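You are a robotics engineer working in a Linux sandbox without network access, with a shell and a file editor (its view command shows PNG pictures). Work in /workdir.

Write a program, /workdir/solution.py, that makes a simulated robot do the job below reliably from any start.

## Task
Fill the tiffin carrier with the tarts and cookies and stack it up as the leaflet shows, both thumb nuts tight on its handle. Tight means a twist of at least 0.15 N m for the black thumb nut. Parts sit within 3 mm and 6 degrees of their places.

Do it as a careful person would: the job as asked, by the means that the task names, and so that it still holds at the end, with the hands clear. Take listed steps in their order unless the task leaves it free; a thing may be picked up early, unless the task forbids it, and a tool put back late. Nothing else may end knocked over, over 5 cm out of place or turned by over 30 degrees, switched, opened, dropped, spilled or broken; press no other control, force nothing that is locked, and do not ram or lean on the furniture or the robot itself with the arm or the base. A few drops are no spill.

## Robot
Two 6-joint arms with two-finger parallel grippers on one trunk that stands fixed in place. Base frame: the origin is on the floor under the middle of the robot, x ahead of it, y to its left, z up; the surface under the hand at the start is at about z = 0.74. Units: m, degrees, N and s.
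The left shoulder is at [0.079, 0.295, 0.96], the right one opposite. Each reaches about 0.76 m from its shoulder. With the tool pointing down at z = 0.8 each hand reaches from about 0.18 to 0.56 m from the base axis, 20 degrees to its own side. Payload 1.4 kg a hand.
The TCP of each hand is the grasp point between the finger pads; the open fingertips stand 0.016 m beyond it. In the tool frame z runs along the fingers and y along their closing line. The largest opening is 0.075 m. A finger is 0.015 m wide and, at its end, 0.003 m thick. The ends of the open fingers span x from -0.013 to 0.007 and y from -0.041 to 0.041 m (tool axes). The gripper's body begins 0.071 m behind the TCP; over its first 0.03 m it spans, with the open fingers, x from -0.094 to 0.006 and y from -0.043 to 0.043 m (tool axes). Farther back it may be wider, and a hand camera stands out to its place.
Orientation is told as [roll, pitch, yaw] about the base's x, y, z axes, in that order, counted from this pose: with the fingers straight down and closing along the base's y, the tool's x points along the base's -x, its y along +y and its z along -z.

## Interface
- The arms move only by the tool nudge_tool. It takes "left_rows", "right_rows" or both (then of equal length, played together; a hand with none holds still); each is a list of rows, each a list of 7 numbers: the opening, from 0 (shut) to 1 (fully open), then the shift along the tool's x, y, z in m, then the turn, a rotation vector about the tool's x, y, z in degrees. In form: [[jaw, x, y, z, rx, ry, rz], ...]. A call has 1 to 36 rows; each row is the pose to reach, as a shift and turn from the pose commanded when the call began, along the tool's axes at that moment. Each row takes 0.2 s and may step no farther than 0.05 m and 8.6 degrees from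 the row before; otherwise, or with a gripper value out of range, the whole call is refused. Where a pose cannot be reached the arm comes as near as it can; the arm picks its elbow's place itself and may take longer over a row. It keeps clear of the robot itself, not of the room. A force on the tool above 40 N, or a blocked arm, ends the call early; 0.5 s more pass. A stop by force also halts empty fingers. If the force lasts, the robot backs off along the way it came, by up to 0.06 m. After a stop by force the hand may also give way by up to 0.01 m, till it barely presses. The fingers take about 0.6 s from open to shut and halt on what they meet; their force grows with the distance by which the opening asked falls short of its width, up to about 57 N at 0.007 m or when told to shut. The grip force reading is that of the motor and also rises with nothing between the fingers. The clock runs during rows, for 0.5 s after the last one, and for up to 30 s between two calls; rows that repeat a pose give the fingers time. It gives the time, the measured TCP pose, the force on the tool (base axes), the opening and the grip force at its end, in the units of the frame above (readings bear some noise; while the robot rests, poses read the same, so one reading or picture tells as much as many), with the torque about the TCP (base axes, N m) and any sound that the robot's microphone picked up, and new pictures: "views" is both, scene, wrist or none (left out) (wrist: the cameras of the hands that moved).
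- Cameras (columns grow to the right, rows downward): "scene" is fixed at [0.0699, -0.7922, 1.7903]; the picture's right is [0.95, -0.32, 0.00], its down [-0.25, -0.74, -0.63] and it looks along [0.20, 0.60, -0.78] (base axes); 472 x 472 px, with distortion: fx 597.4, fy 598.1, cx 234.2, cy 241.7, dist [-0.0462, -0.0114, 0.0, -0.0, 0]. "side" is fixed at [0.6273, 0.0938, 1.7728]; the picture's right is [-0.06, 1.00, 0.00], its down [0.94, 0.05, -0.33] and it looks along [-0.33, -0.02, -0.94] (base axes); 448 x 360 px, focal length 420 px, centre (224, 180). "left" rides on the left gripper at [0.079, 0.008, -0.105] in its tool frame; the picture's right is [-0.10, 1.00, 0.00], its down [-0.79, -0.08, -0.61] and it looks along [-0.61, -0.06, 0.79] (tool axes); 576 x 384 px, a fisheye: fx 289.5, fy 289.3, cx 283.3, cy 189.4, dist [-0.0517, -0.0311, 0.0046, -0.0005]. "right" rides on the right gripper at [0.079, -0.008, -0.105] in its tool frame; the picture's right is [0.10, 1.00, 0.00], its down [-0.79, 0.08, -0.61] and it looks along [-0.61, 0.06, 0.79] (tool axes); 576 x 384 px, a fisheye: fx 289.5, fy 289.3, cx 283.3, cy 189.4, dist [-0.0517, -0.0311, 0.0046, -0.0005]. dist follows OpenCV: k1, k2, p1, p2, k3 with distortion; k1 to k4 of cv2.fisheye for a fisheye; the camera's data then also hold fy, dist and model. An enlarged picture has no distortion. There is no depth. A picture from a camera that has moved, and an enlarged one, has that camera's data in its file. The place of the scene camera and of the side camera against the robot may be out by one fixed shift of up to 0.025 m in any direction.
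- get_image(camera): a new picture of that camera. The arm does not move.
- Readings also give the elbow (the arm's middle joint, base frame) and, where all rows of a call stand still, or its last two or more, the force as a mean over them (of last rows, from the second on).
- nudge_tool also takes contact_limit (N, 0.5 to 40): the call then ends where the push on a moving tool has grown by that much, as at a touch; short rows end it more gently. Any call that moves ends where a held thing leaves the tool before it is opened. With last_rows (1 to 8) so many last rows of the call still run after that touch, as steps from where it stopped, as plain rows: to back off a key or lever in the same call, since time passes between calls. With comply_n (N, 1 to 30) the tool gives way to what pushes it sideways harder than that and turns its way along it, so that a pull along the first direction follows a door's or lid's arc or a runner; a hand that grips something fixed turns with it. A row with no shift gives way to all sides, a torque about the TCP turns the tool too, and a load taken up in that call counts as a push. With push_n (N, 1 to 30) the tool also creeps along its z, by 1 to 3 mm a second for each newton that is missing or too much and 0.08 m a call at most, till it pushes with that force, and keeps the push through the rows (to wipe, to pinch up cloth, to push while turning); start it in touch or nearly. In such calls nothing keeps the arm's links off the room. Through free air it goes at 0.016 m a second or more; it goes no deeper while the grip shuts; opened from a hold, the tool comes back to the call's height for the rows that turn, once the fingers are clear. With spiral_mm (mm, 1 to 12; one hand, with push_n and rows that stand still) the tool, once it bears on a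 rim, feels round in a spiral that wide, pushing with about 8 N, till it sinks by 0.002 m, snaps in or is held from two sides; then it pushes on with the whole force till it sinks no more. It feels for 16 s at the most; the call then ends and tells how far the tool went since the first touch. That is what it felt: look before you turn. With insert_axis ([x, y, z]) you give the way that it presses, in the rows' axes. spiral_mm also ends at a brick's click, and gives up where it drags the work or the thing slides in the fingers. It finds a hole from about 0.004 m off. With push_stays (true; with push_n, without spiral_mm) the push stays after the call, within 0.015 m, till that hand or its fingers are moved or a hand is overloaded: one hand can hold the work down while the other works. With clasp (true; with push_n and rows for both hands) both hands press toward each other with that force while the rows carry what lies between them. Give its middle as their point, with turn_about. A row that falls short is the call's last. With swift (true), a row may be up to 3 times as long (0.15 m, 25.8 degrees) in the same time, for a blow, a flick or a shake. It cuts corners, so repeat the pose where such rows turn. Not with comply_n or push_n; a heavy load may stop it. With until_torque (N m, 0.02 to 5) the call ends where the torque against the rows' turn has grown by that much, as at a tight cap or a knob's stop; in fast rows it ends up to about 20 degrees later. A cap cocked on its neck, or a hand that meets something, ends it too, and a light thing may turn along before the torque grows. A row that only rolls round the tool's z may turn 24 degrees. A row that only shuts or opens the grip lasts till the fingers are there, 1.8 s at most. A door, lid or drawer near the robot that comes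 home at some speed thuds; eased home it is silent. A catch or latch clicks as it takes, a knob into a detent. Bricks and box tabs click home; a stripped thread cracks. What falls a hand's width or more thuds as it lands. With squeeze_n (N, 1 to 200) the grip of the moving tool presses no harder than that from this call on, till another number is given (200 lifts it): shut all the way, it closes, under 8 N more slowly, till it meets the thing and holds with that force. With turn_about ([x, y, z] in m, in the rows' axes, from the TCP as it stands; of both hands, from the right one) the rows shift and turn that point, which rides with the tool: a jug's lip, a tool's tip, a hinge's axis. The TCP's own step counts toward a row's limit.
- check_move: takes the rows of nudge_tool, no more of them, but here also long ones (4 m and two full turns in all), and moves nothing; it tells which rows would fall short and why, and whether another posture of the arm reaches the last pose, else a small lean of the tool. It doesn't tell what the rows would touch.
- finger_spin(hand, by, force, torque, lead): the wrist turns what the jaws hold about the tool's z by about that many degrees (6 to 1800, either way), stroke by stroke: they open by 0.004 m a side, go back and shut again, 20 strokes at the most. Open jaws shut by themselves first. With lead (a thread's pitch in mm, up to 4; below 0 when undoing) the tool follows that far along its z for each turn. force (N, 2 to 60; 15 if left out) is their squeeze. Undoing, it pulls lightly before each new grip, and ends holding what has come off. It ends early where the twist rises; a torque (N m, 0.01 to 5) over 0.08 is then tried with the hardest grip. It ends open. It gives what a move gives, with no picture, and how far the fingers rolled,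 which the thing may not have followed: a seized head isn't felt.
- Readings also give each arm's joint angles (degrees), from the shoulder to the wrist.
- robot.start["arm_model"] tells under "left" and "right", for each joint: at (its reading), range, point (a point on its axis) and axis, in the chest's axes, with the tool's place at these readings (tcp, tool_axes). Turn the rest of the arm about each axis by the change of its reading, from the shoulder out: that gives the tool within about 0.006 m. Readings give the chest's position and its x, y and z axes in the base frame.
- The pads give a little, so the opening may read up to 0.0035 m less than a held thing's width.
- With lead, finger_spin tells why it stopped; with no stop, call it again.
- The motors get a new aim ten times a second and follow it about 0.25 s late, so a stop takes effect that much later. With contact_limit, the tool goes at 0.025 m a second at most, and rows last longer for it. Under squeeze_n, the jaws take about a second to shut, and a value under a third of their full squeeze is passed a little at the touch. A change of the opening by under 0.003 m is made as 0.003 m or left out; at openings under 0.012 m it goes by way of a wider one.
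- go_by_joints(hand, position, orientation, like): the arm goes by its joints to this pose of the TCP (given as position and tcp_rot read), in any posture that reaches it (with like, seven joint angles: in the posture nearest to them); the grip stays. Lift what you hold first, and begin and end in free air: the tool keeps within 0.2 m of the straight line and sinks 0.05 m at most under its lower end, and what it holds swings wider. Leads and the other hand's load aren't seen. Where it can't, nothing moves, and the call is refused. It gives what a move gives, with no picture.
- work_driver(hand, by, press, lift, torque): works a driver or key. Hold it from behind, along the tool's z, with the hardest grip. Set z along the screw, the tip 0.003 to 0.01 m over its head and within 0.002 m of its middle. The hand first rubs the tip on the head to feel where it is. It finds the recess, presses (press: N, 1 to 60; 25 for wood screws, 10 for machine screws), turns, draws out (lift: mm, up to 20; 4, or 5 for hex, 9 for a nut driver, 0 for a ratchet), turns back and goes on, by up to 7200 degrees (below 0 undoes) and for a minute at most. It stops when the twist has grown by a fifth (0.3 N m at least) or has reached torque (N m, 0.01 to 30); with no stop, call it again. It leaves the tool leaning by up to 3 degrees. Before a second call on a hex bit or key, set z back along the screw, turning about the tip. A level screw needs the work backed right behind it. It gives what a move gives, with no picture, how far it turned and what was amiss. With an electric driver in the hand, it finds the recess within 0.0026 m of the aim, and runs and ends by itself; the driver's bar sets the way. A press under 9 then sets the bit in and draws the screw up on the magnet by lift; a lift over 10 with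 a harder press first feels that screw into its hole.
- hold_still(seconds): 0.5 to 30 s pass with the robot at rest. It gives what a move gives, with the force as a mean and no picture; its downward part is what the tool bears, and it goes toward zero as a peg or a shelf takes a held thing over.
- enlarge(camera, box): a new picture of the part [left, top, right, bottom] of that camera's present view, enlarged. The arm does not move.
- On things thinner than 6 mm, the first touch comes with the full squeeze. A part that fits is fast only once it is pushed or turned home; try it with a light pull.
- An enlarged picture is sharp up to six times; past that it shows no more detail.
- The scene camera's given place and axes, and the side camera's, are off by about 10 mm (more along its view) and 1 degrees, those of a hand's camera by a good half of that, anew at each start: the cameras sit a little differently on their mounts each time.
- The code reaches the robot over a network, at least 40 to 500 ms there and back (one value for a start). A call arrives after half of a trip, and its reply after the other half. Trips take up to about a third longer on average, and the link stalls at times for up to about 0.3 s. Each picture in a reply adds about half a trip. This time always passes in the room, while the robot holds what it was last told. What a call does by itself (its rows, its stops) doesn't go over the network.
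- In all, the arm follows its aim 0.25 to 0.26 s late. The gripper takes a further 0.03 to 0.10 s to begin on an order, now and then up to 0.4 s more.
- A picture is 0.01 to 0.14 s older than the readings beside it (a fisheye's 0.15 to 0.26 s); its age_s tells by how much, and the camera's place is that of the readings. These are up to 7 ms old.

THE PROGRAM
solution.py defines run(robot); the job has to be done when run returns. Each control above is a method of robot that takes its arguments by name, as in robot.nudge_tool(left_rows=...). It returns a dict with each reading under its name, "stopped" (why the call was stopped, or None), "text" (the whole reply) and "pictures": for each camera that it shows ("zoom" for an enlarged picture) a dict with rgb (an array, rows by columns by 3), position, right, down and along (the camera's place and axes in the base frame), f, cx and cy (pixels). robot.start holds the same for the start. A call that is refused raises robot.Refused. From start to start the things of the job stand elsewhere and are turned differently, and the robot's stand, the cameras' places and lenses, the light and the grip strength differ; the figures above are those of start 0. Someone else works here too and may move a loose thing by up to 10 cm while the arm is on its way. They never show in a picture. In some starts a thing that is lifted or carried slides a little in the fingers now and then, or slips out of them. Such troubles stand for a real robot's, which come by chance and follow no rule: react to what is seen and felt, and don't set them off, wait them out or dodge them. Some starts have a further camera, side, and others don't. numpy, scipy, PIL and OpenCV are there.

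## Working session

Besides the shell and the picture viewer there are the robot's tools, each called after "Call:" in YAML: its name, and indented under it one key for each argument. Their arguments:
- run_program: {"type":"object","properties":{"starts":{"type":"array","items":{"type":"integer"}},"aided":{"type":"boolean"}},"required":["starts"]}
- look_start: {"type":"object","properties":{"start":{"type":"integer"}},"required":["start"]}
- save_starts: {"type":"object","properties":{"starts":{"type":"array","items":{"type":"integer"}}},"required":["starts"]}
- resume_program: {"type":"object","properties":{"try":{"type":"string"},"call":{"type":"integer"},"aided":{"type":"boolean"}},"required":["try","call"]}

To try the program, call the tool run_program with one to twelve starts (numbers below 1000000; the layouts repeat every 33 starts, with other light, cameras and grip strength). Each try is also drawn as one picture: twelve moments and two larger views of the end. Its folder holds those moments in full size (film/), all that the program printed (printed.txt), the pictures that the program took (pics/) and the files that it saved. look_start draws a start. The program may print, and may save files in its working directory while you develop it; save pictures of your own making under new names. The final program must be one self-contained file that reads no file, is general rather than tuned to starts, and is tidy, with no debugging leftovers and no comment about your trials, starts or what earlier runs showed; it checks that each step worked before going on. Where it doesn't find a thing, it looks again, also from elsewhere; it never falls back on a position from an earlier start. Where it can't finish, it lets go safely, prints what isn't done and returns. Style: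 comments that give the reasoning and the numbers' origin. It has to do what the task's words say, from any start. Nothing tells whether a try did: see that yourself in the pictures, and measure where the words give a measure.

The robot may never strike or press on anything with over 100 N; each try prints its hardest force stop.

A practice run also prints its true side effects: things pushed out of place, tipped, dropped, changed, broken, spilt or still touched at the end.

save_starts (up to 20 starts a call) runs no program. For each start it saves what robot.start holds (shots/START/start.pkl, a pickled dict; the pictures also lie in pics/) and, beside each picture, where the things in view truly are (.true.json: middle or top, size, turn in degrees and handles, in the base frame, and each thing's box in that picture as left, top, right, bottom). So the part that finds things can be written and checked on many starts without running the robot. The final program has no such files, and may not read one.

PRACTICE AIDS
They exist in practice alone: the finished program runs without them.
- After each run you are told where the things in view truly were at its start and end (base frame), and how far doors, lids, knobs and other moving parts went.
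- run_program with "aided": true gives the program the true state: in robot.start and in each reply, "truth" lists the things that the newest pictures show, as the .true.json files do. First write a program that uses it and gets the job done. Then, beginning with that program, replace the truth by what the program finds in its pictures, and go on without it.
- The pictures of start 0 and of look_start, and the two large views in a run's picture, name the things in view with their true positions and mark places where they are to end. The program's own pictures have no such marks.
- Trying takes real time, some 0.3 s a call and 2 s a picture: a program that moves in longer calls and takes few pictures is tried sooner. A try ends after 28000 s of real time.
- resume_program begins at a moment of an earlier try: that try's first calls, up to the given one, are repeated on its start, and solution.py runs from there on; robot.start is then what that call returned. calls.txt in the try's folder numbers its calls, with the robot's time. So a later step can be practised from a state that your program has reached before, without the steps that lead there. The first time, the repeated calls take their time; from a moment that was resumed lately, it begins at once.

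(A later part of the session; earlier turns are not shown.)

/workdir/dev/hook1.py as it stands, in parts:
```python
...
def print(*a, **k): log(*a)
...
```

```bash
cd /workdir; cat src/k_nuts.py; cat dev/hook0.py dev/hook1.py dev/x15.py; cat dev/s0.py
```

```text
# ---------------------------------------------------------------------------------------------
# The nuts. Each hand turns the nut on its own side, in strokes about the rod with the fingers
# tilted, so that the hand passes over the handle and stays in its own half.
# ---------------------------------------------------------------------------------------------
NUT_OPENING = 32 * MM
NUT_SEAT = shift(ROD_X, 0, LEVELS["nut"])
STROKE_STEP = 7.5
# The twist read at a tight nut, beyond that at a free one: the task's 0.15 N m with room for the joints' friction.
TIGHT = 0.26


def stroke_table():
    """For each tilt, the tool's poses round a nut, clockwise, and which of them clear the handle and the other hand."""
    shape = stack_on(stack_on(SHAPES["base"], "lid", shift(z=LEVELS["lid"])), "handle", shift(z=LEVELS["handle"]))
    balls, hand, table = shape.balls[norm(shape.balls[:, :2] - [ROD_X, 0]) > 13 * MM], Gripper.at(NUT_OPENING), {}
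    for tilt in (35, 42, 50, 60):
        poses = np.array([Grasp((0, 0, 12), yaw, tilt, 6.5, 0, 0).T for yaw in np.arange(360, 0, -STROKE_STEP)])
        table[tilt] = poses, np.array([hand.clearance(T, balls) > 3 * MM and apply(T, hand.corners)[:, 0].min() > 6 * MM
                                       for T in NUT_SEAT @ poses])
    return table


STROKES = stroke_table()


def own_end(arm, T):
    """The carrier's pose T, turned by half if need be, so that this arm's rod is on its x axis."""
    return T if (T[1, 0] > 0) == (arm.side == "left") else T @ turn(z=180)


def best_stroke(arm, T):
    """The tool's poses, in the nut's frame, along the best stroke on a carrier at T; and its length in degrees."""
    best = 0, []
    for tilt, (poses, clear) in STROKES.items():
        world = own_end(arm, T) @ NUT_SEAT @ poses
        run = []
        for pose, ok in zip(poses, clear & (np.minimum(arm.margin(world), arm.margin(raised(world, 0.025))) > 5)):
            run = run + [pose] if ok else []
            # Past 100 degrees a stroke gains little, and a steep hand sees and feels better than a flat one.
            worth = min(STROKE_STEP * (len(run) - 1), 100) * (1 - tilt / 100)
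            if worth > best[0]:
                best = worth, run
    return best[1]


class Job(Stacker):
    def __init__(self, robot):
        super().__init__(robot)
        self.nuts = {}  # for each arm, the height of its nut on the rod

    def stroke_length(self, T):
        return STROKE_STEP * (min(len(best_stroke(arm, T)) for arm in self.arms) - 1)

    def seat_base(self):
        """A hand can't turn a nut that lies far off behind the handle, so such a base is first set nearer and crosswise."""
        base = self.carrier
        present = self.stroke_length(base.T)
        if present >= 60 and base.T[0, 3] < 0.55:
            return
        takes, best = self.takes(base, base.T), Move()
        for cost, place in self.free_places(base, {90 + d: (d / 15) ** 2 for d in span(30, 5)}, 12):
            if self.stroke_length(place) >= min(present + 15, 60):
                best = min(best, self.best_move(base, takes, place @ SYMMETRIES["base"], HOVER, cost), key=lambda m: m.cost)
        if best.arm:
            self.pick(base, best)
            self.put_down(best.arm, best.end)
            self.refit_carrier(best.arm.look(base.corners(8 * MM)))

    def nut_of(self, arm):
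        return Thing("nut", "nut", own_end(arm, self.carrier.T) @ shift(ROD_X, 0, self.nuts[arm]))

    def things(self, but=None):
        return super().things(but) + [self.nut_of(arm) for arm in self.nuts]

    def start_nut(self):
        """Slip a nut over a free rod, down to where the thread begins."""
        seats = {arm: inv(self.carrier.T) @ own_end(arm, self.carrier.T) @ NUT_SEAT for arm in self.arms if arm not in self.nuts}
        arm, place = self.fetch("nut", list(seats.values()), 0.025)
        owner, thing = min(seats, key=lambda a: norm(pos(seats[a]) - pos(place))), arm.load
        self.thread(arm, place)
        # It slides on by 8 mm.
        arm.play_poses(arm.T, [raised(arm.T, -d) for d in np.arange(1, 5) * MM])
        self.let_go(arm)
        self.loose.remove(thing)
        self.nuts[owner] = ROD_TOP - 8 * MM
        if not self.look_at_nut(arm, owner) or self.nuts[owner] > ROD_TOP - 3 * MM:
            del self.nuts[owner]
            raise Lost("the nut did not stay on its rod")

    def look_at_nut(self, arm, owner):
        """Measure how high the owner's nut is on its rod, and tell whether it is there at all."""
        near = self.carrier.balls()[:, :3]
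        view = arm.look(np.r_[self.nut_of(owner).corners(8 * MM), near[near[:, 2] > TABLE + 0.06]])
        self.refit_carrier(view)
        nut = self.nut_of(owner)
        seen = refit(nut, view, [0.4, 0.4, 3, 0.3, 0.3, 0.3], grid([0], [0], span(8 * MM, 0.5 * MM), [0], [0], [0]), [self.carrier])
        self.nuts[owner] = (inv(self.carrier.T) @ nut.T)[2, 3]
        return seen

    def stroke_poses(self, arm, most):
        """The middle part, most degrees long at the most, of the best stroke on this arm's nut."""
        run = best_stroke(arm, self.carrier.T)
        if len(run) < 3:
            raise Failed("the %s hand cannot turn its nut" % arm.side)
        count = min(len(run), 1 + round(most / STROKE_STEP))
        return [self.nut_of(arm).T @ T for T in run[(len(run) - count) // 2:][:count]]

    def straddle(self, arm, most):
        """Set the open fingers about the arm's nut at the beginning of a stroke, and give the stroke."""
        arm.opening = NUT_OPENING
        first = self.stroke_poses(arm, most)[0]
        d = gap(arm.T, first)
        if norm(d[:3]) > 8 * MM or norm(d[3:]) > 12:
            self.route(arm, raised(first, 25 * MM))
            self.look_at_nut(arm, arm)
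            arm.follow([self.stroke_poses(arm, most)[0]], pace=0.008, rest=0, shake=True)
        if not self.look_at_nut(arm, arm):
            raise Failed("the nut is not to be seen on its rod")
        poses = self.stroke_poses(arm, most)
        arm.follow([poses[0]], pace=0.008, rest=0, shake=True)
        arm.settle(poses[0], within=0.8 * MM, tries=2)
        return poses

    @staticmethod
    def twist(arm):
        return arm.reply[arm.side + "_ft_torque"][2]

    def run_down(self, arm):
        """Spin the nut down to 1 mm over its seat. Were it seated alone, it would tip the lid up at the other rod."""
        self.park(self.other(arm))
        free, heights = [], []
        for _ in range(40):
            poses = self.straddle(arm, 100)
            left = self.nuts[arm] - LEVELS["nut"] - MM
            heights.append(left)
            if left < 0.15 * MM:
                break
            if len(heights) > 5 and heights[-6] - left < 0.5 * MM:
                raise Failed("the nut does not go down its thread")
            # The thread's pitch is 1 mm. A squeeze of 12 N slips at 0.1 N m, before the carrier would turn along.
            for _ in range(min(4, math.ceil(left / MM * 360 / (STROKE_STEP * (len(poses) - 1))))):
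                arm.opening = 0
                arm.play_poses(poses[0], poses + poses[-1:] * 2, squeeze_n=12)
                free.append(self.twist(arm))
                arm.opening = NUT_OPENING
                arm.play_poses(poses[-1], poses[::-1])
                if free[-1] > np.median(free) + 0.07:
                    return
        arm.free_twist = np.median(free) if free else 0.05

    def tighten(self):
        """Turn the nuts in turn, with the other hand holding the carrier by its nut, till both are tight."""
        strokes, tight = {arm: self.straddle(arm, 55) for arm in self.arms}, 0
        for arm in self.arms:
            arm.grip(0, squeeze_n=45)
        for arm in self.arms * 14:
            poses, twists = strokes[arm], []
            for k in range(1, len(poses)):
                arm.play_poses(poses[k - 1], [poses[k]] * 3)
                twists.append(self.twist(arm) - 0.05)
                if twists[-1] > TIGHT:
                    break
            tight = tight + 1 if twists[-1] > TIGHT else 0
            arm.opening = NUT_OPENING
            arm.play_poses(poses[k], poses[k::-1])
            if tight == 3:
                break
            strokes[arm] = self.straddle(arm, 55)
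            arm.grip(0)
        for arm in self.arms:
            arm.grip(NUT_OPENING)
        for arm in self.arms:
            arm.follow([raised(arm.T, 25 * MM)], pace=0.01)
        if tight < 3:
            raise Failed("the nuts did not come tight")

    def steps(self):
        """The leaflet's steps: what each is, whether it is done, and a piece of work toward it."""
        for tier, pastry in zip(TIERS, PASTRIES):
            yield "the %s tier" % tier, lambda: tier in self.stacked, lambda: (self.stacked or self.seat_base(), self.stack(tier))
            yield "the %s pastries" % pastry, lambda: len(self.filling) == 4, lambda: self.fill(pastry)
        for name in ("lid", "handle"):
            yield "the " + name, lambda: name in self.stacked, lambda: self.stack(name)
        yield "the nuts", lambda: len(self.nuts) == 2, self.start_nut
        yield "tightening the nuts", lambda: "nut" in self.stacked, self.fasten

    def fasten(self):
        for arm in self.arms:
            self.run_down(arm)
        self.tighten()
        self.stacked.append("nut")


# ---- development only ----
import pickle, time
np.set_printoptions(suppress=True, linewidth=200, precision=2)
class Spy:
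    def __init__(s, robot, start=None, n=0):
        s.robot = robot; s.start = start or robot.start; s.Refused = robot.Refused; s.n = n
    def __getattr__(s, name):
        if name.startswith('__') or name == 'robot': raise AttributeError(name)
        def f(**kw):
            r = getattr(s.robot, name)(**kw); s.n += 1
            odd = [l for l in r['text'].split('\n') if l and not l.startswith(('t:', 'left_', 'right_', 'chest ', 'left joints allow', 'right joints allow', 'stops so far'))]
            if odd and name not in ('enlarge', 'get_image'): print('  [%d %s] %s' % (s.n, name, ' | '.join(odd)[:400]))
            return r
        return f
SHOTS = []
def overlay(view, things, name, others=True):
    im = view.rgb.copy()
    im[view.blocked > 0] = im[view.blocked > 0] * 0.7 + np.array([0, 0, 60])
    for k, t in enumerate(things):
        X = apply(t.T, t.outline(view, [o for o in things if o is not t and others], spacing=4)[0])
        for a in view.project(X): cv2.circle(im, tuple(np.round(a * 16).astype(int)), 13, [(0, 255, 0), (255, 0, 255), (0, 255, 255)][k % 3], -1, cv2.LINE_AA, 4)
    cv2.putText(im, name, (4, 14), 0, 0.5, (255, 0, 0), 1, cv2.LINE_AA)
    cv2.imwrite('o_%s.jpg' % name, im[..., ::-1], [1, 92])
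    return im
def d6(A, B):
    d = gap(A, B); return np.r_[d[:3] * 1000, d[3:]]
def p6(T): return np.r_[pos(T) * 1000, Rotation.from_matrix(T[:3, :3]).as_euler('xyz', degrees=True)]
def state(a, tag=''):
    r = a.reply; print(tag, 'n', a.robot.n, 'T', p6(a.T @ TOOL_DOWN), 'F', r[a.side + '_ft_force'], 'Tq', r[a.side + '_ft_torque'], 'w', a.width, r[a.side + '_grip_force'])
# ---- development only: logging and checkpoints ----
import os, glob, builtins
VERBOSE = False
RESUME = None
LOG = open('log.txt', 'w')
def log(*a): builtins.print(*a, file=LOG); LOG.flush()
_print = builtins.print
def print(*a, **k): log(*a)
def f1(x): return ' '.join('%.1f' % v for v in np.ravel(x))
CUR = {}
def make(robot):
    if RESUME:
        J, n, start = pickle.load(open(RESUME, 'rb')); spy = Spy(robot, start, n)
        for a in J.arms: a.robot = spy; a.take(robot.start)
    else:
        J = Job(Spy(robot)); J.finished = []
    CUR['J'] = J; return J
def checkpoint(J):
    spy = J.arms[0].robot; keep = [(a.robot, a.reply) for a in J.arms]
    for a in J.arms: a.robot = None; a.reply = None
    try: open('ck_%04d.pkl' % spy.n, 'wb').write(dumps((J, spy.n, spy.start)))
    finally:
        for a, (r, q) in zip(J.arms, keep): a.robot = r; a.reply = q
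import io, sys, types
_mod = types.ModuleType('sol'); sys.modules['sol'] = _mod
for _k, _c in list(globals().items()):
    if isinstance(_c, type) and _c.__module__ == Thing.__module__ and _k != 'Thing': _c.__module__ = 'sol'; setattr(_mod, _k, _c)
Thing.__module__ = 'sol'; _mod.Thing = Thing
dumps = pickle.dumps
def N(): return CUR['J'].arms[0].robot.n
_fit = fit
def fit(thing, views, spread, others=(), steps=None, blur=0.7 * MM):
    T, s = _fit(thing, views, spread, others, steps, blur); CUR['fit'] = T, s; return T, s
_refit = refit
def refit(thing, view, spread, steps, others=()):
    T0 = thing.T; ok = _refit(thing, view, spread, steps, others); T, s = CUR['fit']
    log('   %d fit %s %.2f d %s%s' % (N(), thing.name, s, f1(d6(T0, T)), '' if ok else '  FAILED'))
    view.drawn = getattr(view, 'drawn', []) + [thing.at(T)]
    overlay(view, view.drawn[-3:], '%04d' % N())
    return ok
_examine = examine
def examine(thing, views, floor, others=()):
    t0 = time.time(); r = _examine(thing, views, floor, others); overlay(views[0], [r[0]], '%04d' % N())
    log('   %d examine %s doubt %.2f -> %s lean %.0f score %.2f lead %.2f d %s (%.1fs)' % (N(), thing.name, thing.doubt, r[0].name, lean(r[0].T), r[1], r[2], f1((r[0].middle - thing.middle) * 1000), time.time() - t0)); return r
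def wrap_method(cls, name, before=None, after=None):
    f = getattr(cls, name)
    def g(s, *a, **k):
        if before: before(s, *a, **k)
        t0 = time.time(); r = f(s, *a, **k); CUR['dt'] = time.time() - t0
        if after: after(s, r, *a, **k)
        return r
    setattr(cls, name, g)
def yt(T): return 'yaw %.0f tilt %.0f' % (heading(np.cross(T[:3, 1], UP)), math.degrees(math.atan2(T[:3, 2] @ unit(np.cross(T[:3, 1], UP)), -T[2, 2])))
wrap_method(Handler, 'pick', lambda s, t, m: log(' %d pick %s at %s lean %.0f %s cost %.1f %s -> %s' % (N(), t.name, f1(pos(t.T) * 1000), lean(t.T), m.arm.side, m.cost, yt(m.start @ m.grasp.T), m.end is not None and '%s lean %.0f %s' % (f1(pos(m.end) * 1000), lean(m.end), yt(m.end @ m.grasp.T)))))
wrap_method(Arm, 'grip', None, lambda a, r, o, *p, **k: log('   %d grip %.1f -> %.1f F %.1f' % (N(), o * 1000, a.width * 1000, a.reply[a.side + '_grip_force'])))
wrap_method(Handler, 'refit_load', None, lambda s, r, a, v: log('      in hand', f1(d6(inv(a.grasp.T), a.held))))
wrap_method(Stacker, 'misses', None, lambda s, r, t, p: log('      misses', f1(r * 1000)))
wrap_method(Job, 'look_at_nut', None, lambda s, r, a, o: log('      nut %s %.2f carrier %s' % (o.side, s.nuts[o] * 1000, f1(p6(s.carrier.T)))))
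wrap_method(Job, 'stroke_poses', None, lambda s, r, a, m: CUR.__setitem__('stroke', '%s %s .. %s' % (a.side, yt(r[0]), yt(r[-1]))))
wrap_method(Job, 'straddle', None, lambda s, r, a, m: log('    stroke', CUR['stroke']))
_tw = Job.twist
def twist(arm): r = _tw(arm); log('      twist %s %.3f w %.1f %s F %s' % (arm.side, r, arm.width * 1000, yt(arm.T), f1(arm.reply[arm.side + '_ft_force']))); return r
Job.twist = staticmethod(twist)
wrap_method(Room, 'take_stock', None, lambda s, r, f: log(' stock', f1(p6(s.carrier.T)[[0, 1, 5]]), '; '.join('%s %s %.2f' % (t.name, f1(pos(t.T) * 1000), t.doubt) for t in s.loose)))
VERBOSE = False
def run(robot):
    J = make(robot)
    if not J.carrier: J.first_survey(); checkpoint(J)
    for what, done, work in J.steps():
        if what in J.finished: continue
        while not done():
            print('=====', what, J.arms[0].robot.n); work(); checkpoint(J)
        J.finished.append(what); checkpoint(J)
    for a in J.arms: J.park(a)
import pickle, sys, numpy as np, cv2, json, time
exec(open('/workdir/dev/src_all.py').read()) if False else None
import glob
src = ''.join(open(f).read() for f in sorted(glob.glob('/workdir/src/*.py')))
exec(compile(src, 'src', 'exec'))
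exec(compile(open('/workdir/dev/hook0.py').read(), 'hook0', 'exec'))
STARTS = [0,2,3,4,5,7,11,12,14,17,22,26]
def truth(i):
    T={}
    for c in ['scene','side','left','right']:
        try:
            for t in json.load(open('/workdir/shots/%d/pics/000_%s.true.json'%(i%33,c)))['things']: T[(t['name'],tuple(t['centre']))]=t
        except FileNotFoundError: pass
    return list(T.values())
def sheet(ims,nc,fn='/tmp/a.png',sc=1):
    if sc!=1: ims=[cv2.resize(i,None,fx=sc,fy=sc,interpolation=cv2.INTER_AREA if sc<1 else cv2.INTER_CUBIC) for i in ims]
    h=max(i.shape[0] for i in ims); w=max(i.shape[1] for i in ims); nr=-(-len(ims)//nc)
    W=np.zeros((nr*h,nc*w,3),np.uint8)
    for k,i in enumerate(ims): W[k//nc*h:k//nc*h+i.shape[0],k%nc*w:k%nc*w+i.shape[1]]=i if i.ndim==3 else i[...,None]
    cv2.imwrite(fn,W[...,::-1])
class Fake:
    def __init__(s, start): s.start = start
def survey_of(i, run='024'):
    return pickle.load(open('/workdir/runs/%s_start%d/survey.pkl' % (run, i), 'rb'))
def loaded(i, run='024'):
    st, S = survey_of(i, run)
    arms=[Arm(Fake(st), s) for s in ('left','right')]
    for a in arms: a.find_mount([p for q,_,p in S if q==a.side])
    return arms, [arms[s=='right'].view_of(p,OPEN) for s,_,p in S]
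def mosaic(views, h=0.0):
    P=ground(h); st=np.array([np.where(sees_well(v,P)[...,None], v.sample(v.rgb, v.project(P)).astype(np.float32), np.nan) for v in views])
    import warnings
    with warnings.catch_warnings():
        warnings.simplefilter('ignore'); return np.ascontiguousarray(np.nan_to_num(np.nanmedian(st,0)).astype(np.uint8))
def aligned(i, run='024'):
    arms,views=loaded(i, run)
    set_errors(arms,views,np.concatenate([e/ERROR_SPREAD for e,m in pickle.load(open('/tmp/cal%d.pkl'%i,'rb'))]))
    for a in arms: find_table_tint(a,views)
    return arms,views
def close_of(i, run='025'):
    D=pickle.load(open('/workdir/runs/%s_start%d/close.pkl'%(run,i),'rb')); arms={s:Arm(Fake(D['start']),s) for s in('left','right')}
    for a,(e,m,t) in zip(arms.values(),D['cal']): a.set_errors(e); a.mount=m; a.table_tint=t
    return D,arms
NAMES = {'baked pineapple tart': 'pineapple', 'chocolate tart': 'chocolate', 'cashew cookie': 'cashew'}
def mock(i, cls=None):
    R = (cls or Room)(Fake(pickle.load(open('/workdir/shots/%d/start.pkl' % (i % 33), 'rb'))))
    for t in truth(i):
        if 'base' in t['name']: R.carrier = Thing('base', 'base', flat([*t['centre'][:2], TABLE], t['yaw']))
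        elif 'tier' in t['name']: R.loose.append(Thing(t['name'].split()[0], 'tier', flat([*t['centre'][:2], TABLE], t['yaw'])))
        elif t['name'] in NAMES: R.loose.append(Thing(NAMES[t['name']], 'pastry', flat([*t['centre'][:2], t['centre'][2] - .0107]))); R.loose[-1].tilt = t['tilt']
    return R
def stacked_shape(n):
    parts = [('tier', .008), ('tier', .038), ('tier', .068), ('lid', .0975), ('handle', .1055)][:n]
    return Shape(*SHAPES['base'].solids, *[Placed(x, shift(z=z)) for k, z in parts for x in SHAPES[k].solids])
```

```bash
cd /workdir; ls runs | tail -8; head -150 runs/028_start0/log.txt | cut -c1-220
```

```text
025_start22
025_start5
025_start7
026_start0
027_start0
028_start0
029_start0
030_start0
 stock 439.9 49.7 89.1 yellow 263.2 236.7 740.0 0.00; green 307.6 435.8 740.0 0.00; pink 500.6 372.7 740.0 0.00; lid 490.7 215.9 740.0 0.00; handle 338.9 43.4 740.0 0.00; nut 565.7 -85.7 740.0 0.01; chocolate 326.4 -333.
===== the green tier 30
 30 pick green at 307.6 435.8 740.0 lean 0 left cost 3.0 yaw 108 tilt 10 -> 439.9 49.7 748.0 lean 0 yaw -1 tilt 10
   33 fit green 0.80 d -2.8 3.1 1.4 0.9 0.4 -0.2
   35 fit green 0.80 d 0.4 0.0 0.0 0.9 0.4 -0.0
   37 grip 0.0 -> 2.1 F 57.0
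   39 fit green 0.81 d -1.1 0.0 -0.2 0.1 -0.1 -0.3
      in hand 0.0 1.9 0.6 0.0 0.0 0.2
   41 fit green 0.81 d -1.0 -1.4 0.2 -0.0 0.2 0.0
      in hand 1.0 0.5 0.3 0.0 0.2 0.1
   41 fit base 0.68 d -0.3 -0.1 3.0 -0.4 0.0 0.1
   43 fit green 0.82 d -0.2 -0.3 -0.6 -0.0 0.1 -0.0
      in hand 1.2 0.2 0.8 0.1 0.3 0.2
   43 fit base 0.68 d -0.1 -0.4 -0.2 -0.5 -0.1 0.1
      misses 0.1 0.0 -0.2 0.1 0.3 -0.9
   45 fit green 0.80 d -0.2 0.1 0.3 -0.0 -0.0 -0.0
      in hand 1.4 0.3 0.5 0.1 0.3 0.2
   45 fit base 0.67 d -0.1 -0.1 0.5 -0.4 -0.2 0.7
      misses 0.3 -1.7 -2.3 0.3 0.4 -2.3
   47 fit green 0.83 d -0.2 0.2 -1.0 -0.0 2.3 -0.2
      in hand 1.8 0.5 1.5 0.1 2.6 0.4
   47 fit base 0.75 d -0.5 0.2 -0.7 -0.3 0.0 -0.7
   49 grip 11.0 -> 11.1 F 0.1
   51 fit base 0.73 d -0.0 -0.8 0.4 -0.0 -0.3 0.3
   51 fit base 0.69 d 0.0 0.0 -0.4 0.0 -0.0 -0.1
   51 fit green 0.77 d 0.0 0.0 0.0 -0.1 -0.0 0.1
===== the pineapple pastries 51
 51 pick pineapple at 552.4 -36.0 740.0 lean 0 right cost 5.3 yaw 19 tilt 30 -> 461.4 70.7 754.5 lean 0 yaw 49 tilt 30
   54 examine pineapple doubt 0.04 -> pineapple lean 0 score 0.67 lead 0.23 d 1.0 3.9 1.8 (0.3s)
 54 pick pineapple at 553.4 -32.0 741.8 lean 0 right cost 4.7 yaw 19 tilt 30 -> 461.4 70.7 754.5 lean 0 yaw 49 tilt 30
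   56 fit pineapple 0.68 d 1.0 0.0 1.1 -0.0 -0.0 0.0
   58 fit pineapple 0.64 d -0.3 0.5 1.5 0.4 -0.1 -0.0
   64 grip 0.0 -> 24.6 F 3.1
   66 fit pineapple 0.49 d 2.0 1.4 0.3 -3.1 -1.2 0.4
      in hand 1.0 -0.2 1.6 0.2 0.4 -0.0
   68 fit pineapple 0.59 d -0.4 0.9 -2.0 0.2 -3.3 0.0
      in hand 1.7 0.5 3.7 0.2 0.4 -0.0
   68 fit base 0.78 d -1.0 4.2 2.4 0.3 0.2 -0.1
   71 fit pineapple 0.70 d -0.1 -0.4 0.7 1.2 0.0 -0.0
      in hand 1.6 0.4 2.9 0.2 0.4 -0.0
   71 fit base 0.76 d -0.1 0.3 0.0 0.4 0.1 0.0
   75 grip 35.4 -> 35.7 F 0.1
   77 fit base 0.76 d 0.3 -0.2 0.1 0.4 0.1 0.1
   77 fit pineapple 0.85 d -4.6 -3.8 -0.5 0.0 0.0 -0.0
===== the pineapple pastries 77
 77 pick pineapple at 456.0 71.0 756.5 lean 0 right cost 13.7 yaw 49 tilt 30 -> 460.6 74.8 757.1 lean 0 yaw 49 tilt 31
   79 fit base 0.75 d -0.3 0.3 0.1 0.4 0.1 0.0
   79 fit pineapple 0.81 d -0.4 0.1 -0.2 0.0 0.0 -0.0
   82 fit base 0.78 d -0.2 -0.2 -0.2 0.3 0.2 -0.0
   82 fit pineapple 0.79 d -0.3 -0.2 0.0 -0.0 0.0 -0.0
   88 grip 0.0 -> 23.8 F 5.1
   90 fit pineapple 0.51 d 1.2 -0.8 -1.8 -2.3 -0.8 -0.0
      in hand 0.9 -0.5 1.9 -0.0 -0.1 -0.1
   92 fit pineapple 0.62 d 0.3 0.1 -0.1 -2.2 -0.0 0.0
      in hand 0.7 -0.7 2.2 -0.0 -0.1 -0.1
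   92 fit base 0.74 d -0.3 -0.2 -0.3 0.4 0.1 -0.4
   95 fit pineapple 0.76 d -0.6 0.2 1.2 -0.2 0.2 -0.0
      in hand 0.3 -0.0 1.1 -0.0 -0.1 -0.1
   95 fit base 0.75 d 0.3 0.2 0.3 0.5 -0.2 -0.0
   99 grip 35.4 -> 35.8 F 0.0
   101 fit base 0.73 d -0.2 0.1 0.1 0.4 -0.0 0.1
   101 fit pineapple 0.84 d -3.0 -1.0 -0.4 0.1 -0.0 -0.0
===== the pineapple pastries 101
 101 pick pineapple at 457.2 73.9 756.6 lean 0 right cost 11.5 yaw 48 tilt 30 -> 460.1 74.9 757.2 lean 0 yaw 48 tilt 31
   103 fit base 0.73 d 0.6 0.1 0.4 0.4 -0.1 -0.1
   103 fit pineapple 0.84 d 0.6 -0.0 -0.3 0.0 0.0 0.0
   105 fit base 0.76 d -0.3 -0.5 -0.5 0.5 -0.2 0.2
   105 fit pineapple 0.78 d -0.8 -1.2 -0.0 0.2 -0.1 0.0
   109 grip 0.0 -> 22.4 F 6.6
   111 fit pineapple 0.46 d 2.4 2.0 -1.6 -2.4 -0.3 -0.0
      in hand -0.9 -0.6 2.6 0.1 0.1 -0.0
   113 fit pineapple 0.58 d 0.0 0.3 0.1 -1.3 -0.2 0.0
      in hand -1.2 -0.4 2.6 0.1 0.1 -0.0
   113 fit base 0.75 d -0.1 0.1 -0.0 0.3 0.0 -0.1
   116 fit pineapple 0.75 d 0.3 0.3 0.2 0.1 -2.0 -0.0
      in hand -1.6 -0.3 2.7 0.1 0.1 -0.0
   116 fit base 0.76 d 0.3 0.3 -0.2 0.5 -0.2 0.2
   120 grip 35.4 -> 35.4 F 0.1
   122 fit base 0.73 d -0.2 -0.4 0.3 0.4 -0.0 -0.2
   122 fit pineapple 0.80 d -2.8 -0.1 -0.5 -0.0 0.0 0.0
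===== the pineapple pastries 122
 122 pick pineapple at 457.7 74.3 756.4 lean 0 right cost 10.2 yaw 48 tilt 30 -> 460.5 74.3 757.1 lean 0 yaw 48 tilt 31
   124 fit base 0.72 d 0.3 -0.5 -0.2 0.4 0.0 -0.0
   124 fit pineapple 0.76 d 0.2 -1.0 -0.4 -0.0 0.0 0.0
   128 fit base 0.75 d -0.5 0.6 -0.2 0.5 -0.1 0.0
   128 fit pineapple 0.76 d -0.6 0.7 -0.2 0.1 -0.0 -0.0
   134 grip 0.0 -> 23.2 F 4.3
   136 fit pineapple 0.53 d 1.2 1.1 -0.9 -3.9 -1.4 0.2
      in hand -1.7 -0.7 2.4 0.1 -0.2 0.0
   138 fit pineapple 0.67 d -0.1 0.1 0.2 -3.4 -1.7 -0.0
      in hand -1.9 -0.6 2.3 0.1 -0.2 0.0
   138 fit base 0.75 d -0.3 0.0 0.2 0.4 0.1 0.1
   141 fit pineapple 0.71 d -0.8 0.7 0.2 -0.3 0.6 -0.0
      in hand -1.9 0.5 2.3 0.1 -0.2 0.0
   141 fit base 0.74 d 0.7 0.2 -0.0 0.6 -0.1 0.0
   145 grip 35.4 -> 35.3 F 0.1
   147 fit base 0.73 d -0.4 -0.2 0.1 0.4 0.0 -0.0
   147 fit pineapple 0.72 d 0.3 -1.5 -0.5 0.1 0.0 -0.0
===== the pineapple pastries 147
 147 pick pineapple at 224.3 -187.5 740.0 lean 0 left cost 7.9 yaw -150 tilt 40 -> 459.6 29.8 756.6 lean 0 yaw -31 tilt 40
   151 examine pineapple doubt 0.05 -> pineapple lean 1 score 0.58 lead 0.18 d -6.2 -3.7 6.1 (0.5s)
 151 pick pineapple at 217.8 -191.4 746.1 lean 1 left cost 5.4 yaw -94 tilt 31 -> 459.6 29.8 756.6 lean 0 yaw -50 tilt 30
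   153 fit pineapple 0.56 d 3.2 -5.7 1.3 0.2 -0.4 0.0
   155 fit pineapple 0.48 d -1.0 -0.5 2.4 0.4 -0.3 -0.0
   159 grip 0.0 -> 23.2 F 6.6
   161 fit pineapple 0.51 d 0.3 1.1 1.9 -1.5 -1.3 -0.0
      in hand -1.0 0.7 -2.0 -0.0 -0.2 0.1
   163 fit pineapple 0.68 d -1.4 -0.1 0.2 -0.9 -2.1 0.0
      in hand -0.4 -0.5 -2.5 -0.0 -0.2 0.1
   163 fit base 0.74 d 1.4 -4.5 -2.4 -0.7 0.1 0.3
   167 fit pineapple 0.63 d 0.1 0.8 0.5 -0.8 -2.1 0.0
      in hand -0.2 0.1 -3.2 -0.0 -0.2 0.1
   167 fit base 0.75 d -0.3 -0.1 0.1 -0.8 0.2 0.0
   171 fit pineapple 0.65 d 0.0 1.3 -0.4 -0.5 -0.4 -0.0
      in hand 0.8 0.9 -3.5 -0.0 -0.2 0.1
   171 fit base 0.64 d -0.0 -0.5 -0.1 -0.6 -0.1 -3.1
   175 fit pineapple 0.66 d 0.5 -0.1 0.0 -0.1 -2.0 0.0
      in hand 0.4 1.3 -3.4 -0.0 -0.2 0.1
   175 fit base 0.63 d 0.1 -0.2 -0.6 -0.6 -0.1 -0.8
   179 grip 35.4 -> 35.3 F 0.0
   181 fit base 0.70 d 0.1 -0.0 0.6 -0.6 -0.3 3.9
   181 fit pineapple 0.83 d -5.8 2.1 -0.4 -0.0 0.1 0.0
===== the pineapple pastries 181
 181 pick pineapple at 455.1 26.9 754.0 lean 0 left cost 13.0 yaw -35 tilt 30 -> 460.9 24.8 754.8 lean 1 yaw -50 tilt 31
   183 fit base 0.71 d -0.1 0.5 0.2 -0.8 -0.1 0.0
   183 fit pineapple 0.83 d -0.5 1.0 -0.1 0.0 0.0 -0.0
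   186 fit base 0.75 d -0.1 0.2 -0.1 -0.8 -0.2 -0.3
   186 fit pineapple 0.69 d -0.7 0.4 0.0 -0.1 -0.2 0.0
   192 grip 0.0 -> 22.7 F 7.0
   194 fit pineapple 0.57 d -2.7 -2.7 0.7 -4.5 2.1 0.1
      in hand -0.8 -4.0 -0.8 0.2 -0.3 -0.0
   196 fit pineapple 0.62 d 0.6 -0.5 -0.6 -2.6 2.0 -0.0
      in hand -1.2 -3.8 0.0 0.2 -0.3 -0.0
   196 fit base 0.78 d -0.1 -0.1 -0.2 -0.7 0.0 0.2
   200 fit pineapple 0.65 d 4.7 1.1 -0.8 1.0 -1.4 -0.0
      in hand -2.9 0.5 1.4 0.2 -0.3 -0.0
   200 fit base 0.75 d 0.2 0.1 -0.1 -0.8 -0.1 -0.2
   202 fit pineapple 0.70 d 1.1 0.2 -0.1 1.5 -2.1 0.0
      in hand -3.4 1.5 1.6 0.2 -0.3 -0.0
   202 fit base 0.60 d -0.7 -1.0 -0.2 -0.7 -0.4 -2.5
   206 fit pineapple 0.69 d 0.4 -0.3 -0.5 1.4 -2.2 0.1
      in hand -3.6 1.7 2.3 0.2 -0.3 -0.0
   206 fit base 0.61 d 1.7 1.2 -0.6 -0.7 -0.4 2.5
   210 grip 35.4 -> 35.7 F 0.1
   212 fit base 0.74 d -0.9 -0.4 1.0 -0.7 -0.1 0.1
   212 fit pineapple 0.81 d -2.2 -0.6 -0.3 -0.0 -0.0 0.0
===== the pineapple pastries 212
 212 pick pineapple at 458.6 24.6 754.1 lean 0 left cost 9.5 yaw -50 tilt 30 -> 460.9 25.2 754.8 lean 1 yaw -50 tilt 31
   214 fit base 0.74 d -0.0 0.7 0.2 -0.7 -0.1 0.0
   214 fit pineapple 0.78 d -0.1 0.8 -0.3 -0.0 -0.1 0.0
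```

```bash
cd /workdir; cat dev/x16.py; ls runs/028_start0; cat shots/0/pics/000_side.true.json | head -50
```

```text
RESUME = '/workdir/runs/028_start0/ck_0051.pkl'
def run(robot):
    J = make(robot); I = np.eye(4)
    def rows(arm, ws, **k):
        arm.call('nudge_tool', **{arm.side + '_rows': [[w * MM / OPEN, 0, 0, 0, 0, 0, 0] for w in ws]}, **k)
        return '%.1f/%.1f%s' % (arm.width * 1000, arm.reply[arm.side + '_grip_force'], '!' if arm.reply['stopped'] else '')
    methods = [('sq1', lambda a: rows(a, [0] * 4, squeeze_n=1)), ('sq2', lambda a: rows(a, [0] * 4, squeeze_n=2)),
               ('pre32 sq1', lambda a: rows(a, [32] * 2, squeeze_n=1) and rows(a, [0] * 4, squeeze_n=1)),
               ('steps sq200', lambda a: rows(a, [32.5, 32.5, 32.5, 29.4, 29.4, 29.4, 26.3, 26.3, 26.3], squeeze_n=200)),
               ('steps sq3', lambda a: rows(a, [32.5, 32.5, 32.5, 29.4, 29.4, 29.4, 26.3, 26.3, 26.3], squeeze_n=3)),
               ('ramp sq200', lambda a: rows(a, [32, 32, *np.linspace(32, 26.3, 14)], squeeze_n=200)),
               ('pos26 sq1', lambda a: rows(a, [26] * 4, squeeze_n=1))]
    T = [t for t in J.loose if t.kind == 'pastry' and t.doubt < .2 and t.T[0, 3] > .24 and t.T[1, 3] < .05]
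    for t, (tag, f) in zip(T, methods):
        m = J.takes(t, t.T)[0]; J.pick(t, m); m = [m for m in J.takes(t, t.T) if abs(m.grasp.T[2, 1]) < .01][0]; arm, g = m.arm, m.grasp
        t.T = m.start; arm.opening = g.opening; J.go(arm, raised(t.T @ g.T, CLOSE))
        J.refit_standing(t, arm.look(t.corners(.01))); P = t.T @ g.T; arm.follow([P], pace=.01, shake=True); arm.settle(P); out = []
        for k in range(20):
            out.append(f(arm)); rows(arm, [38 + k % 4] * 2)
        log('RES', tag, t.name, f1(pos(t.T) * 1000), ' '.join(out)); J.refit_standing(t, arm.look(t.corners(.01)))
        arm.follow([raised(arm.T, .04)])
calls.txt
ck_0030.pkl
ck_0051.pkl
ck_0077.pkl
ck_0101.pkl
ck_0122.pkl
ck_0147.pkl
ck_0181.pkl
ck_0212.pkl
ck_0241.pkl
ck_0265.pkl
ck_0290.pkl
ck_0310.pkl
ck_0342.pkl
ck_0362.pkl
ck_0388.pkl
ck_0421.pkl
ck_0445.pkl
ck_0470.pkl
ck_0493.pkl
ck_0516.pkl
ck_0541.pkl
ck_0567.pkl
ck_0591.pkl
film
film.png
log.txt
o_0033.jpg
o_0035.jpg
o_0039.jpg
o_0041.jpg
o_0043.jpg
o_0045.jpg
o_0047.jpg
o_0051.jpg
o_0054.jpg
o_0056.jpg
o_0058.jpg
o_0066.jpg
o_0068.jpg
o_0071.jpg
o_0077.jpg
o_0079.jpg
o_0082.jpg
o_0090.jpg
o_0092.jpg
o_0095.jpg
o_0101.jpg
o_0103.jpg
o_0105.jpg
o_0111.jpg
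o_0113.jpg
o_0116.jpg
o_0122.jpg
o_0124.jpg
o_0128.jpg
o_0136.jpg
o_0138.jpg
o_0141.jpg
o_0147.jpg
o_0151.jpg
o_0153.jpg
o_0155.jpg
o_0161.jpg
o_0163.jpg
o_0167.jpg
o_0171.jpg
o_0175.jpg
o_0181.jpg
o_0183.jpg
o_0186.jpg
o_0194.jpg
o_0196.jpg
o_0200.jpg
o_0202.jpg
o_0206.jpg
o_0212.jpg
o_0214.jpg
o_0217.jpg
o_0222.jpg
o_0224.jpg
o_0229.jpg
o_0231.jpg
o_0235.jpg
o_0241.jpg
o_0245.jpg
o_0247.jpg
o_0249.jpg
o_0254.jpg
o_0256.jpg
o_0259.jpg
o_0265.jpg
o_0269.jpg
o_0271.jpg
o_0277.jpg
o_0279.jpg
o_0282.jpg
o_0284.jpg
o_0290.jpg
o_0292.jpg
o_0295.jpg
o_0299.jpg
o_0301.jpg
o_0304.jpg
o_0310.jpg
o_0314.jpg
o_0317.jpg
o_0322.jpg
o_0324.jpg
o_0328.jpg
o_0332.jpg
o_0336.jpg
o_0342.jpg
o_0346.jpg
o_0348.jpg
o_0352.jpg
o_0354.jpg
o_0357.jpg
o_0362.jpg
o_0366.jpg
o_0368.jpg
o_0370.jpg
o_0374.jpg
o_0376.jpg
o_0382.jpg
o_0388.jpg
o_0391.jpg
o_0397.jpg
o_0405.jpg
o_0407.jpg
o_0409.jpg
o_0411.jpg
o_0413.jpg
o_0415.jpg
o_0417.jpg
o_0421.jpg
o_0424.jpg
o_0426.jpg
o_0428.jpg
o_0434.jpg
o_0436.jpg
o_0439.jpg
o_0445.jpg
o_0447.jpg
o_0449.jpg
o_0457.jpg
o_0459.jpg
o_0462.jpg
o_0466.jpg
o_0470.jpg
o_0472.jpg
o_0475.jpg
o_0483.jpg
o_0485.jpg
o_0488.jpg
o_0493.jpg
o_0495.jpg
o_0497.jpg
o_0501.jpg
o_0503.jpg
o_0506.jpg
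o_0510.jpg
o_0516.jpg
o_0518.jpg
o_0520.jpg
o_0526.jpg
o_0528.jpg
o_0533.jpg
o_0535.jpg
o_0541.jpg
o_0543.jpg
o_0545.jpg
o_0549.jpg
o_0551.jpg
o_0554.jpg
o_0558.jpg
o_0562.jpg
o_0567.jpg
o_0569.jpg
o_0572.jpg
o_0578.jpg
o_0580.jpg
o_0583.jpg
o_0587.jpg
o_0591.jpg
o_0593.jpg
o_0595.jpg
pics
printed.txt
solution.py
{"time_s": 0.0, "things": [{"name": "tiffin carrier base", "centre": [0.44, 0.05, 0.803], "size": [0.15, 0.11, 0.126], "yaw": -90.0, "tilt": 0, "foot_top_z": [0.74, 0.866], "box": [171, 221, 235, 267]}, {"name": "green tiffin tier", "centre": [0.304, 0.433, 0.755], "size": [0.149, 0.11, 0.03], "yaw": 18.0, "tilt": 0, "foot_top_z": [0.74, 0.77], "box": [336, 169, 385, 226]}, {"name": "baked pineapple tart", "centre": [0.394, -0.184, 0.759], "size": [0.029, 0.029, 0.021], "yaw": 106.0, "tilt": 0, "foot_top_z": [0.748, 0.769], "box": [104, 212, 117, 224]}, {"name": "baked pineapple tart", "centre": [0.228, -0.188, 0.751], "size": [0.029, 0.029, 0.021], "yaw": -98.0, "tilt": 0, "foot_top_z": [0.74, 0.761]}, {"name": "baked pineapple tart", "centre": [0.243, 0.108, 0.751], "size": [0.029, 0.029, 0.021], "yaw": -37.0, "tilt": 0, "foot_top_z": [0.74, 0.761], "box": [227, 163, 238, 174]}, {"name": "baked pineapple tart", "centre": [0.553, -0.034, 0.751], "size": [0.029, 0.029, 0.021], "yaw": 155.0, "tilt": 0, "foot_top_z": [0.74, 0.761], "box": [159, 282, 171, 295]}, {"name": "yellow tiffin tier", "centre": [0.262, 0.234, 0.755], "size": [0.149, 0.11, 0.03], "yaw": -75.0, "tilt": 0, "foot_top_z": [0.74, 0.77], "box": [253, 156, 277, 189]}, {"name": "chocolate tart", "centre": [0.506, -0.097, 0.754], "size": [0.029, 0.029, 0.021], "yaw": -96.0, "tilt": 81, "foot_top_z": [0.734, 0.775], "box": [134, 260, 147, 272]}, {"name": "chocolate tart", "centre": [0.554, 0.081, 0.751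], "size": [0.029, 0.029, 0.021], "yaw": -48.0, "tilt": 0, "foot_top_z": [0.74, 0.761], "box": [207, 285, 220, 298]}, {"name": "chocolate tart", "centre": [0.627, -0.234, 0.751], "size": [0.029, 0.029, 0.021], "yaw": 127.0, "tilt": 0, "foot_top_z": [0.74, 0.761], "box": [68, 309, 82, 323]}, {"name": "chocolate tart", "centre": [0.33, -0.331, 0.751], "size": [0.029, 0.029, 0.021], "yaw": -125.0, "tilt": 0, "foot_top_z": [0.74, 0.761], "box": [51, 185, 64, 197]}, {"name": "pink tiffin tier", "centre": [0.497, 0.372, 0.755], "size": [0.149, 0.11, 0.03], "yaw": 0.0, "tilt": 0, "foot_top_z": [0.74, 0.77], "box": [313, 242, 364, 307]}, {"name": "cashew cookie", "centre": [0.253, -0.009, 0.751], "size": [0.029, 0.029, 0.021], "yaw": 142.0, "tilt": 0, "foot_top_z": [0.74, 0.761], "box": [181, 164, 193, 176]}, {"name": "cashew cookie", "centre": [0.51, -0.17, 0.751], "size": [0.029, 0.029, 0.021], "yaw": 29.0, "tilt": 0, "foot_top_z": [0.74, 0.761], "box": [104, 260, 117, 273]}, {"name": "cashew cookie", "centre": [0.276, -0.278, 0.751], "size": [0.029, 0.029, 0.021], "yaw": 82.0, "tilt": 0, "foot_top_z": [0.74, 0.761], "box": [75, 166, 88, 178]}, {"name": "cashew cookie", "centre": [0.27, -0.337, 0.751], "size": [0.029, 0.029, 0.021], "yaw": -170.0, "tilt": 0, "foot_top_z": [0.74, 0.761], "box": [53, 163, 66, 175]}]}
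```

```bash
cd /workdir; cat > /tmp/v.py <<'EOF'
import sys, cv2, numpy as np
run=sys.argv[1]; ids=sys.argv[2].split(','); nc=int(sys.argv[3]) if len(sys.argv)>3 else 3; sc=float(sys.argv[4]) if len(sys.argv)>4 else 1
ims=[cv2.imread('/workdir/runs/%s/o_%04d.jpg'%(run,int(i))) for i in ids]
ims=[cv2.resize(i,None,fx=sc,fy=sc,interpolation=cv2.INTER_AREA) for i in ims]
h=max(i.shape[0] for i in ims); w=max(i.shape[1] for i in ims); nr=-(-len(ims)//nc)
W=np.zeros((nr*h,nc*w,3),np.uint8)
for k,i in enumerate(ims): W[k//nc*h:k//nc*h+i.shape[0],k%nc*w:k%nc*w+i.shape[1]]=i
cv2.imwrite('/tmp/a.png',W); print(W.shape)
EOF
cp /tmp/v.py dev/v.py; python dev/v.py 028_start0 58,66,68,71,77,161 3 0.85
```

```text
(980, 1470, 3)
```

View /tmp/a.png

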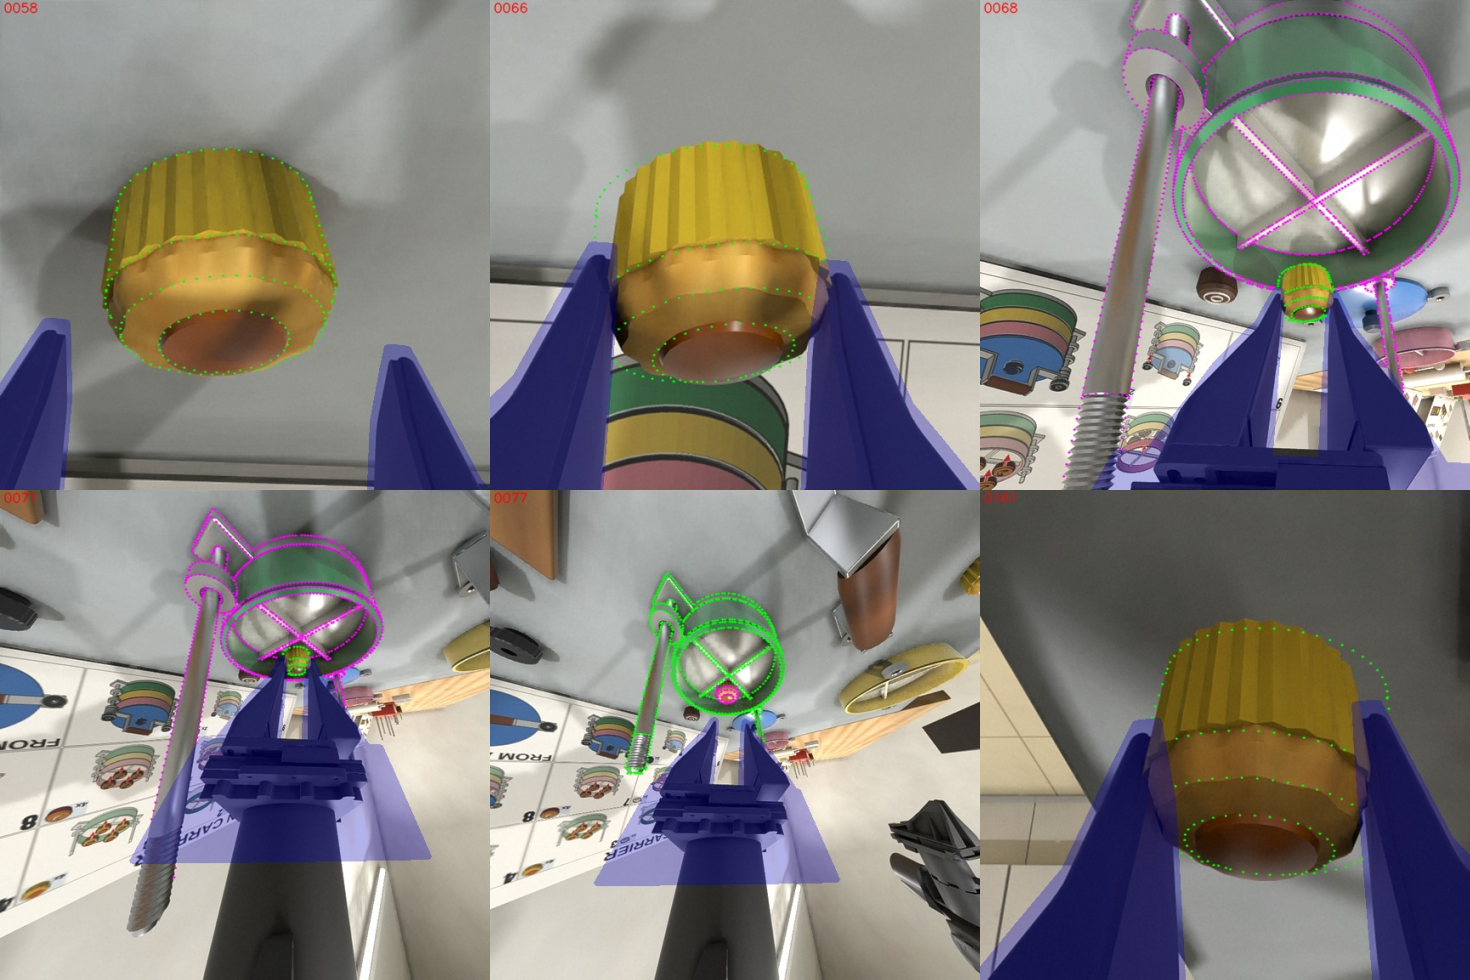

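```bash
cd /workdir; ls runs/028_start0/pics | sed -n 30,60p; cat runs/028_start0/pics/$(ls runs/028_start0/pics | grep zoom.json | head -1); sed -n 60,70p runs/028_start0/calls.txt | cut -c1-200
```

```text
035_right.png
038_right.json
038_right.png
041_right.json
041_right.png
044_right.json
044_right.png
048_zoom.json
048_zoom.png
051_zoom.json
051_zoom.png
056_zoom.json
056_zoom.png
059_zoom.json
059_zoom.png
061_zoom.json
061_zoom.png
063_zoom.json
063_zoom.png
066_zoom.json
066_zoom.png
070_zoom.json
070_zoom.png
075_zoom.json
075_zoom.png
078_zoom.json
078_zoom.png
080_zoom.json
080_zoom.png
090_zoom.json
090_zoom.png
{"position": [0.3362, 0.3174, 0.8971], "right": [-0.9745, -0.207, 0.086], "down": [-0.0852, 0.6968, 0.7123], "along": [-0.2073, 0.6868, -0.6967], "f": 301.3, "cx": 309.6, "cy": 364.5, "age_s": 0.229}60 193.5 s nudge_tool
61 196.2 s nudge_tool
62 199.0 s nudge_tool
63 201.8 s nudge_tool
64 204.2 s nudge_tool
65 206.6 s nudge_tool
66 206.8 s enlarge
67 211.2 s nudge_tool
68 211.5 s enlarge
69 214.8 s nudge_tool
70 218.6 s nudge_tool
```

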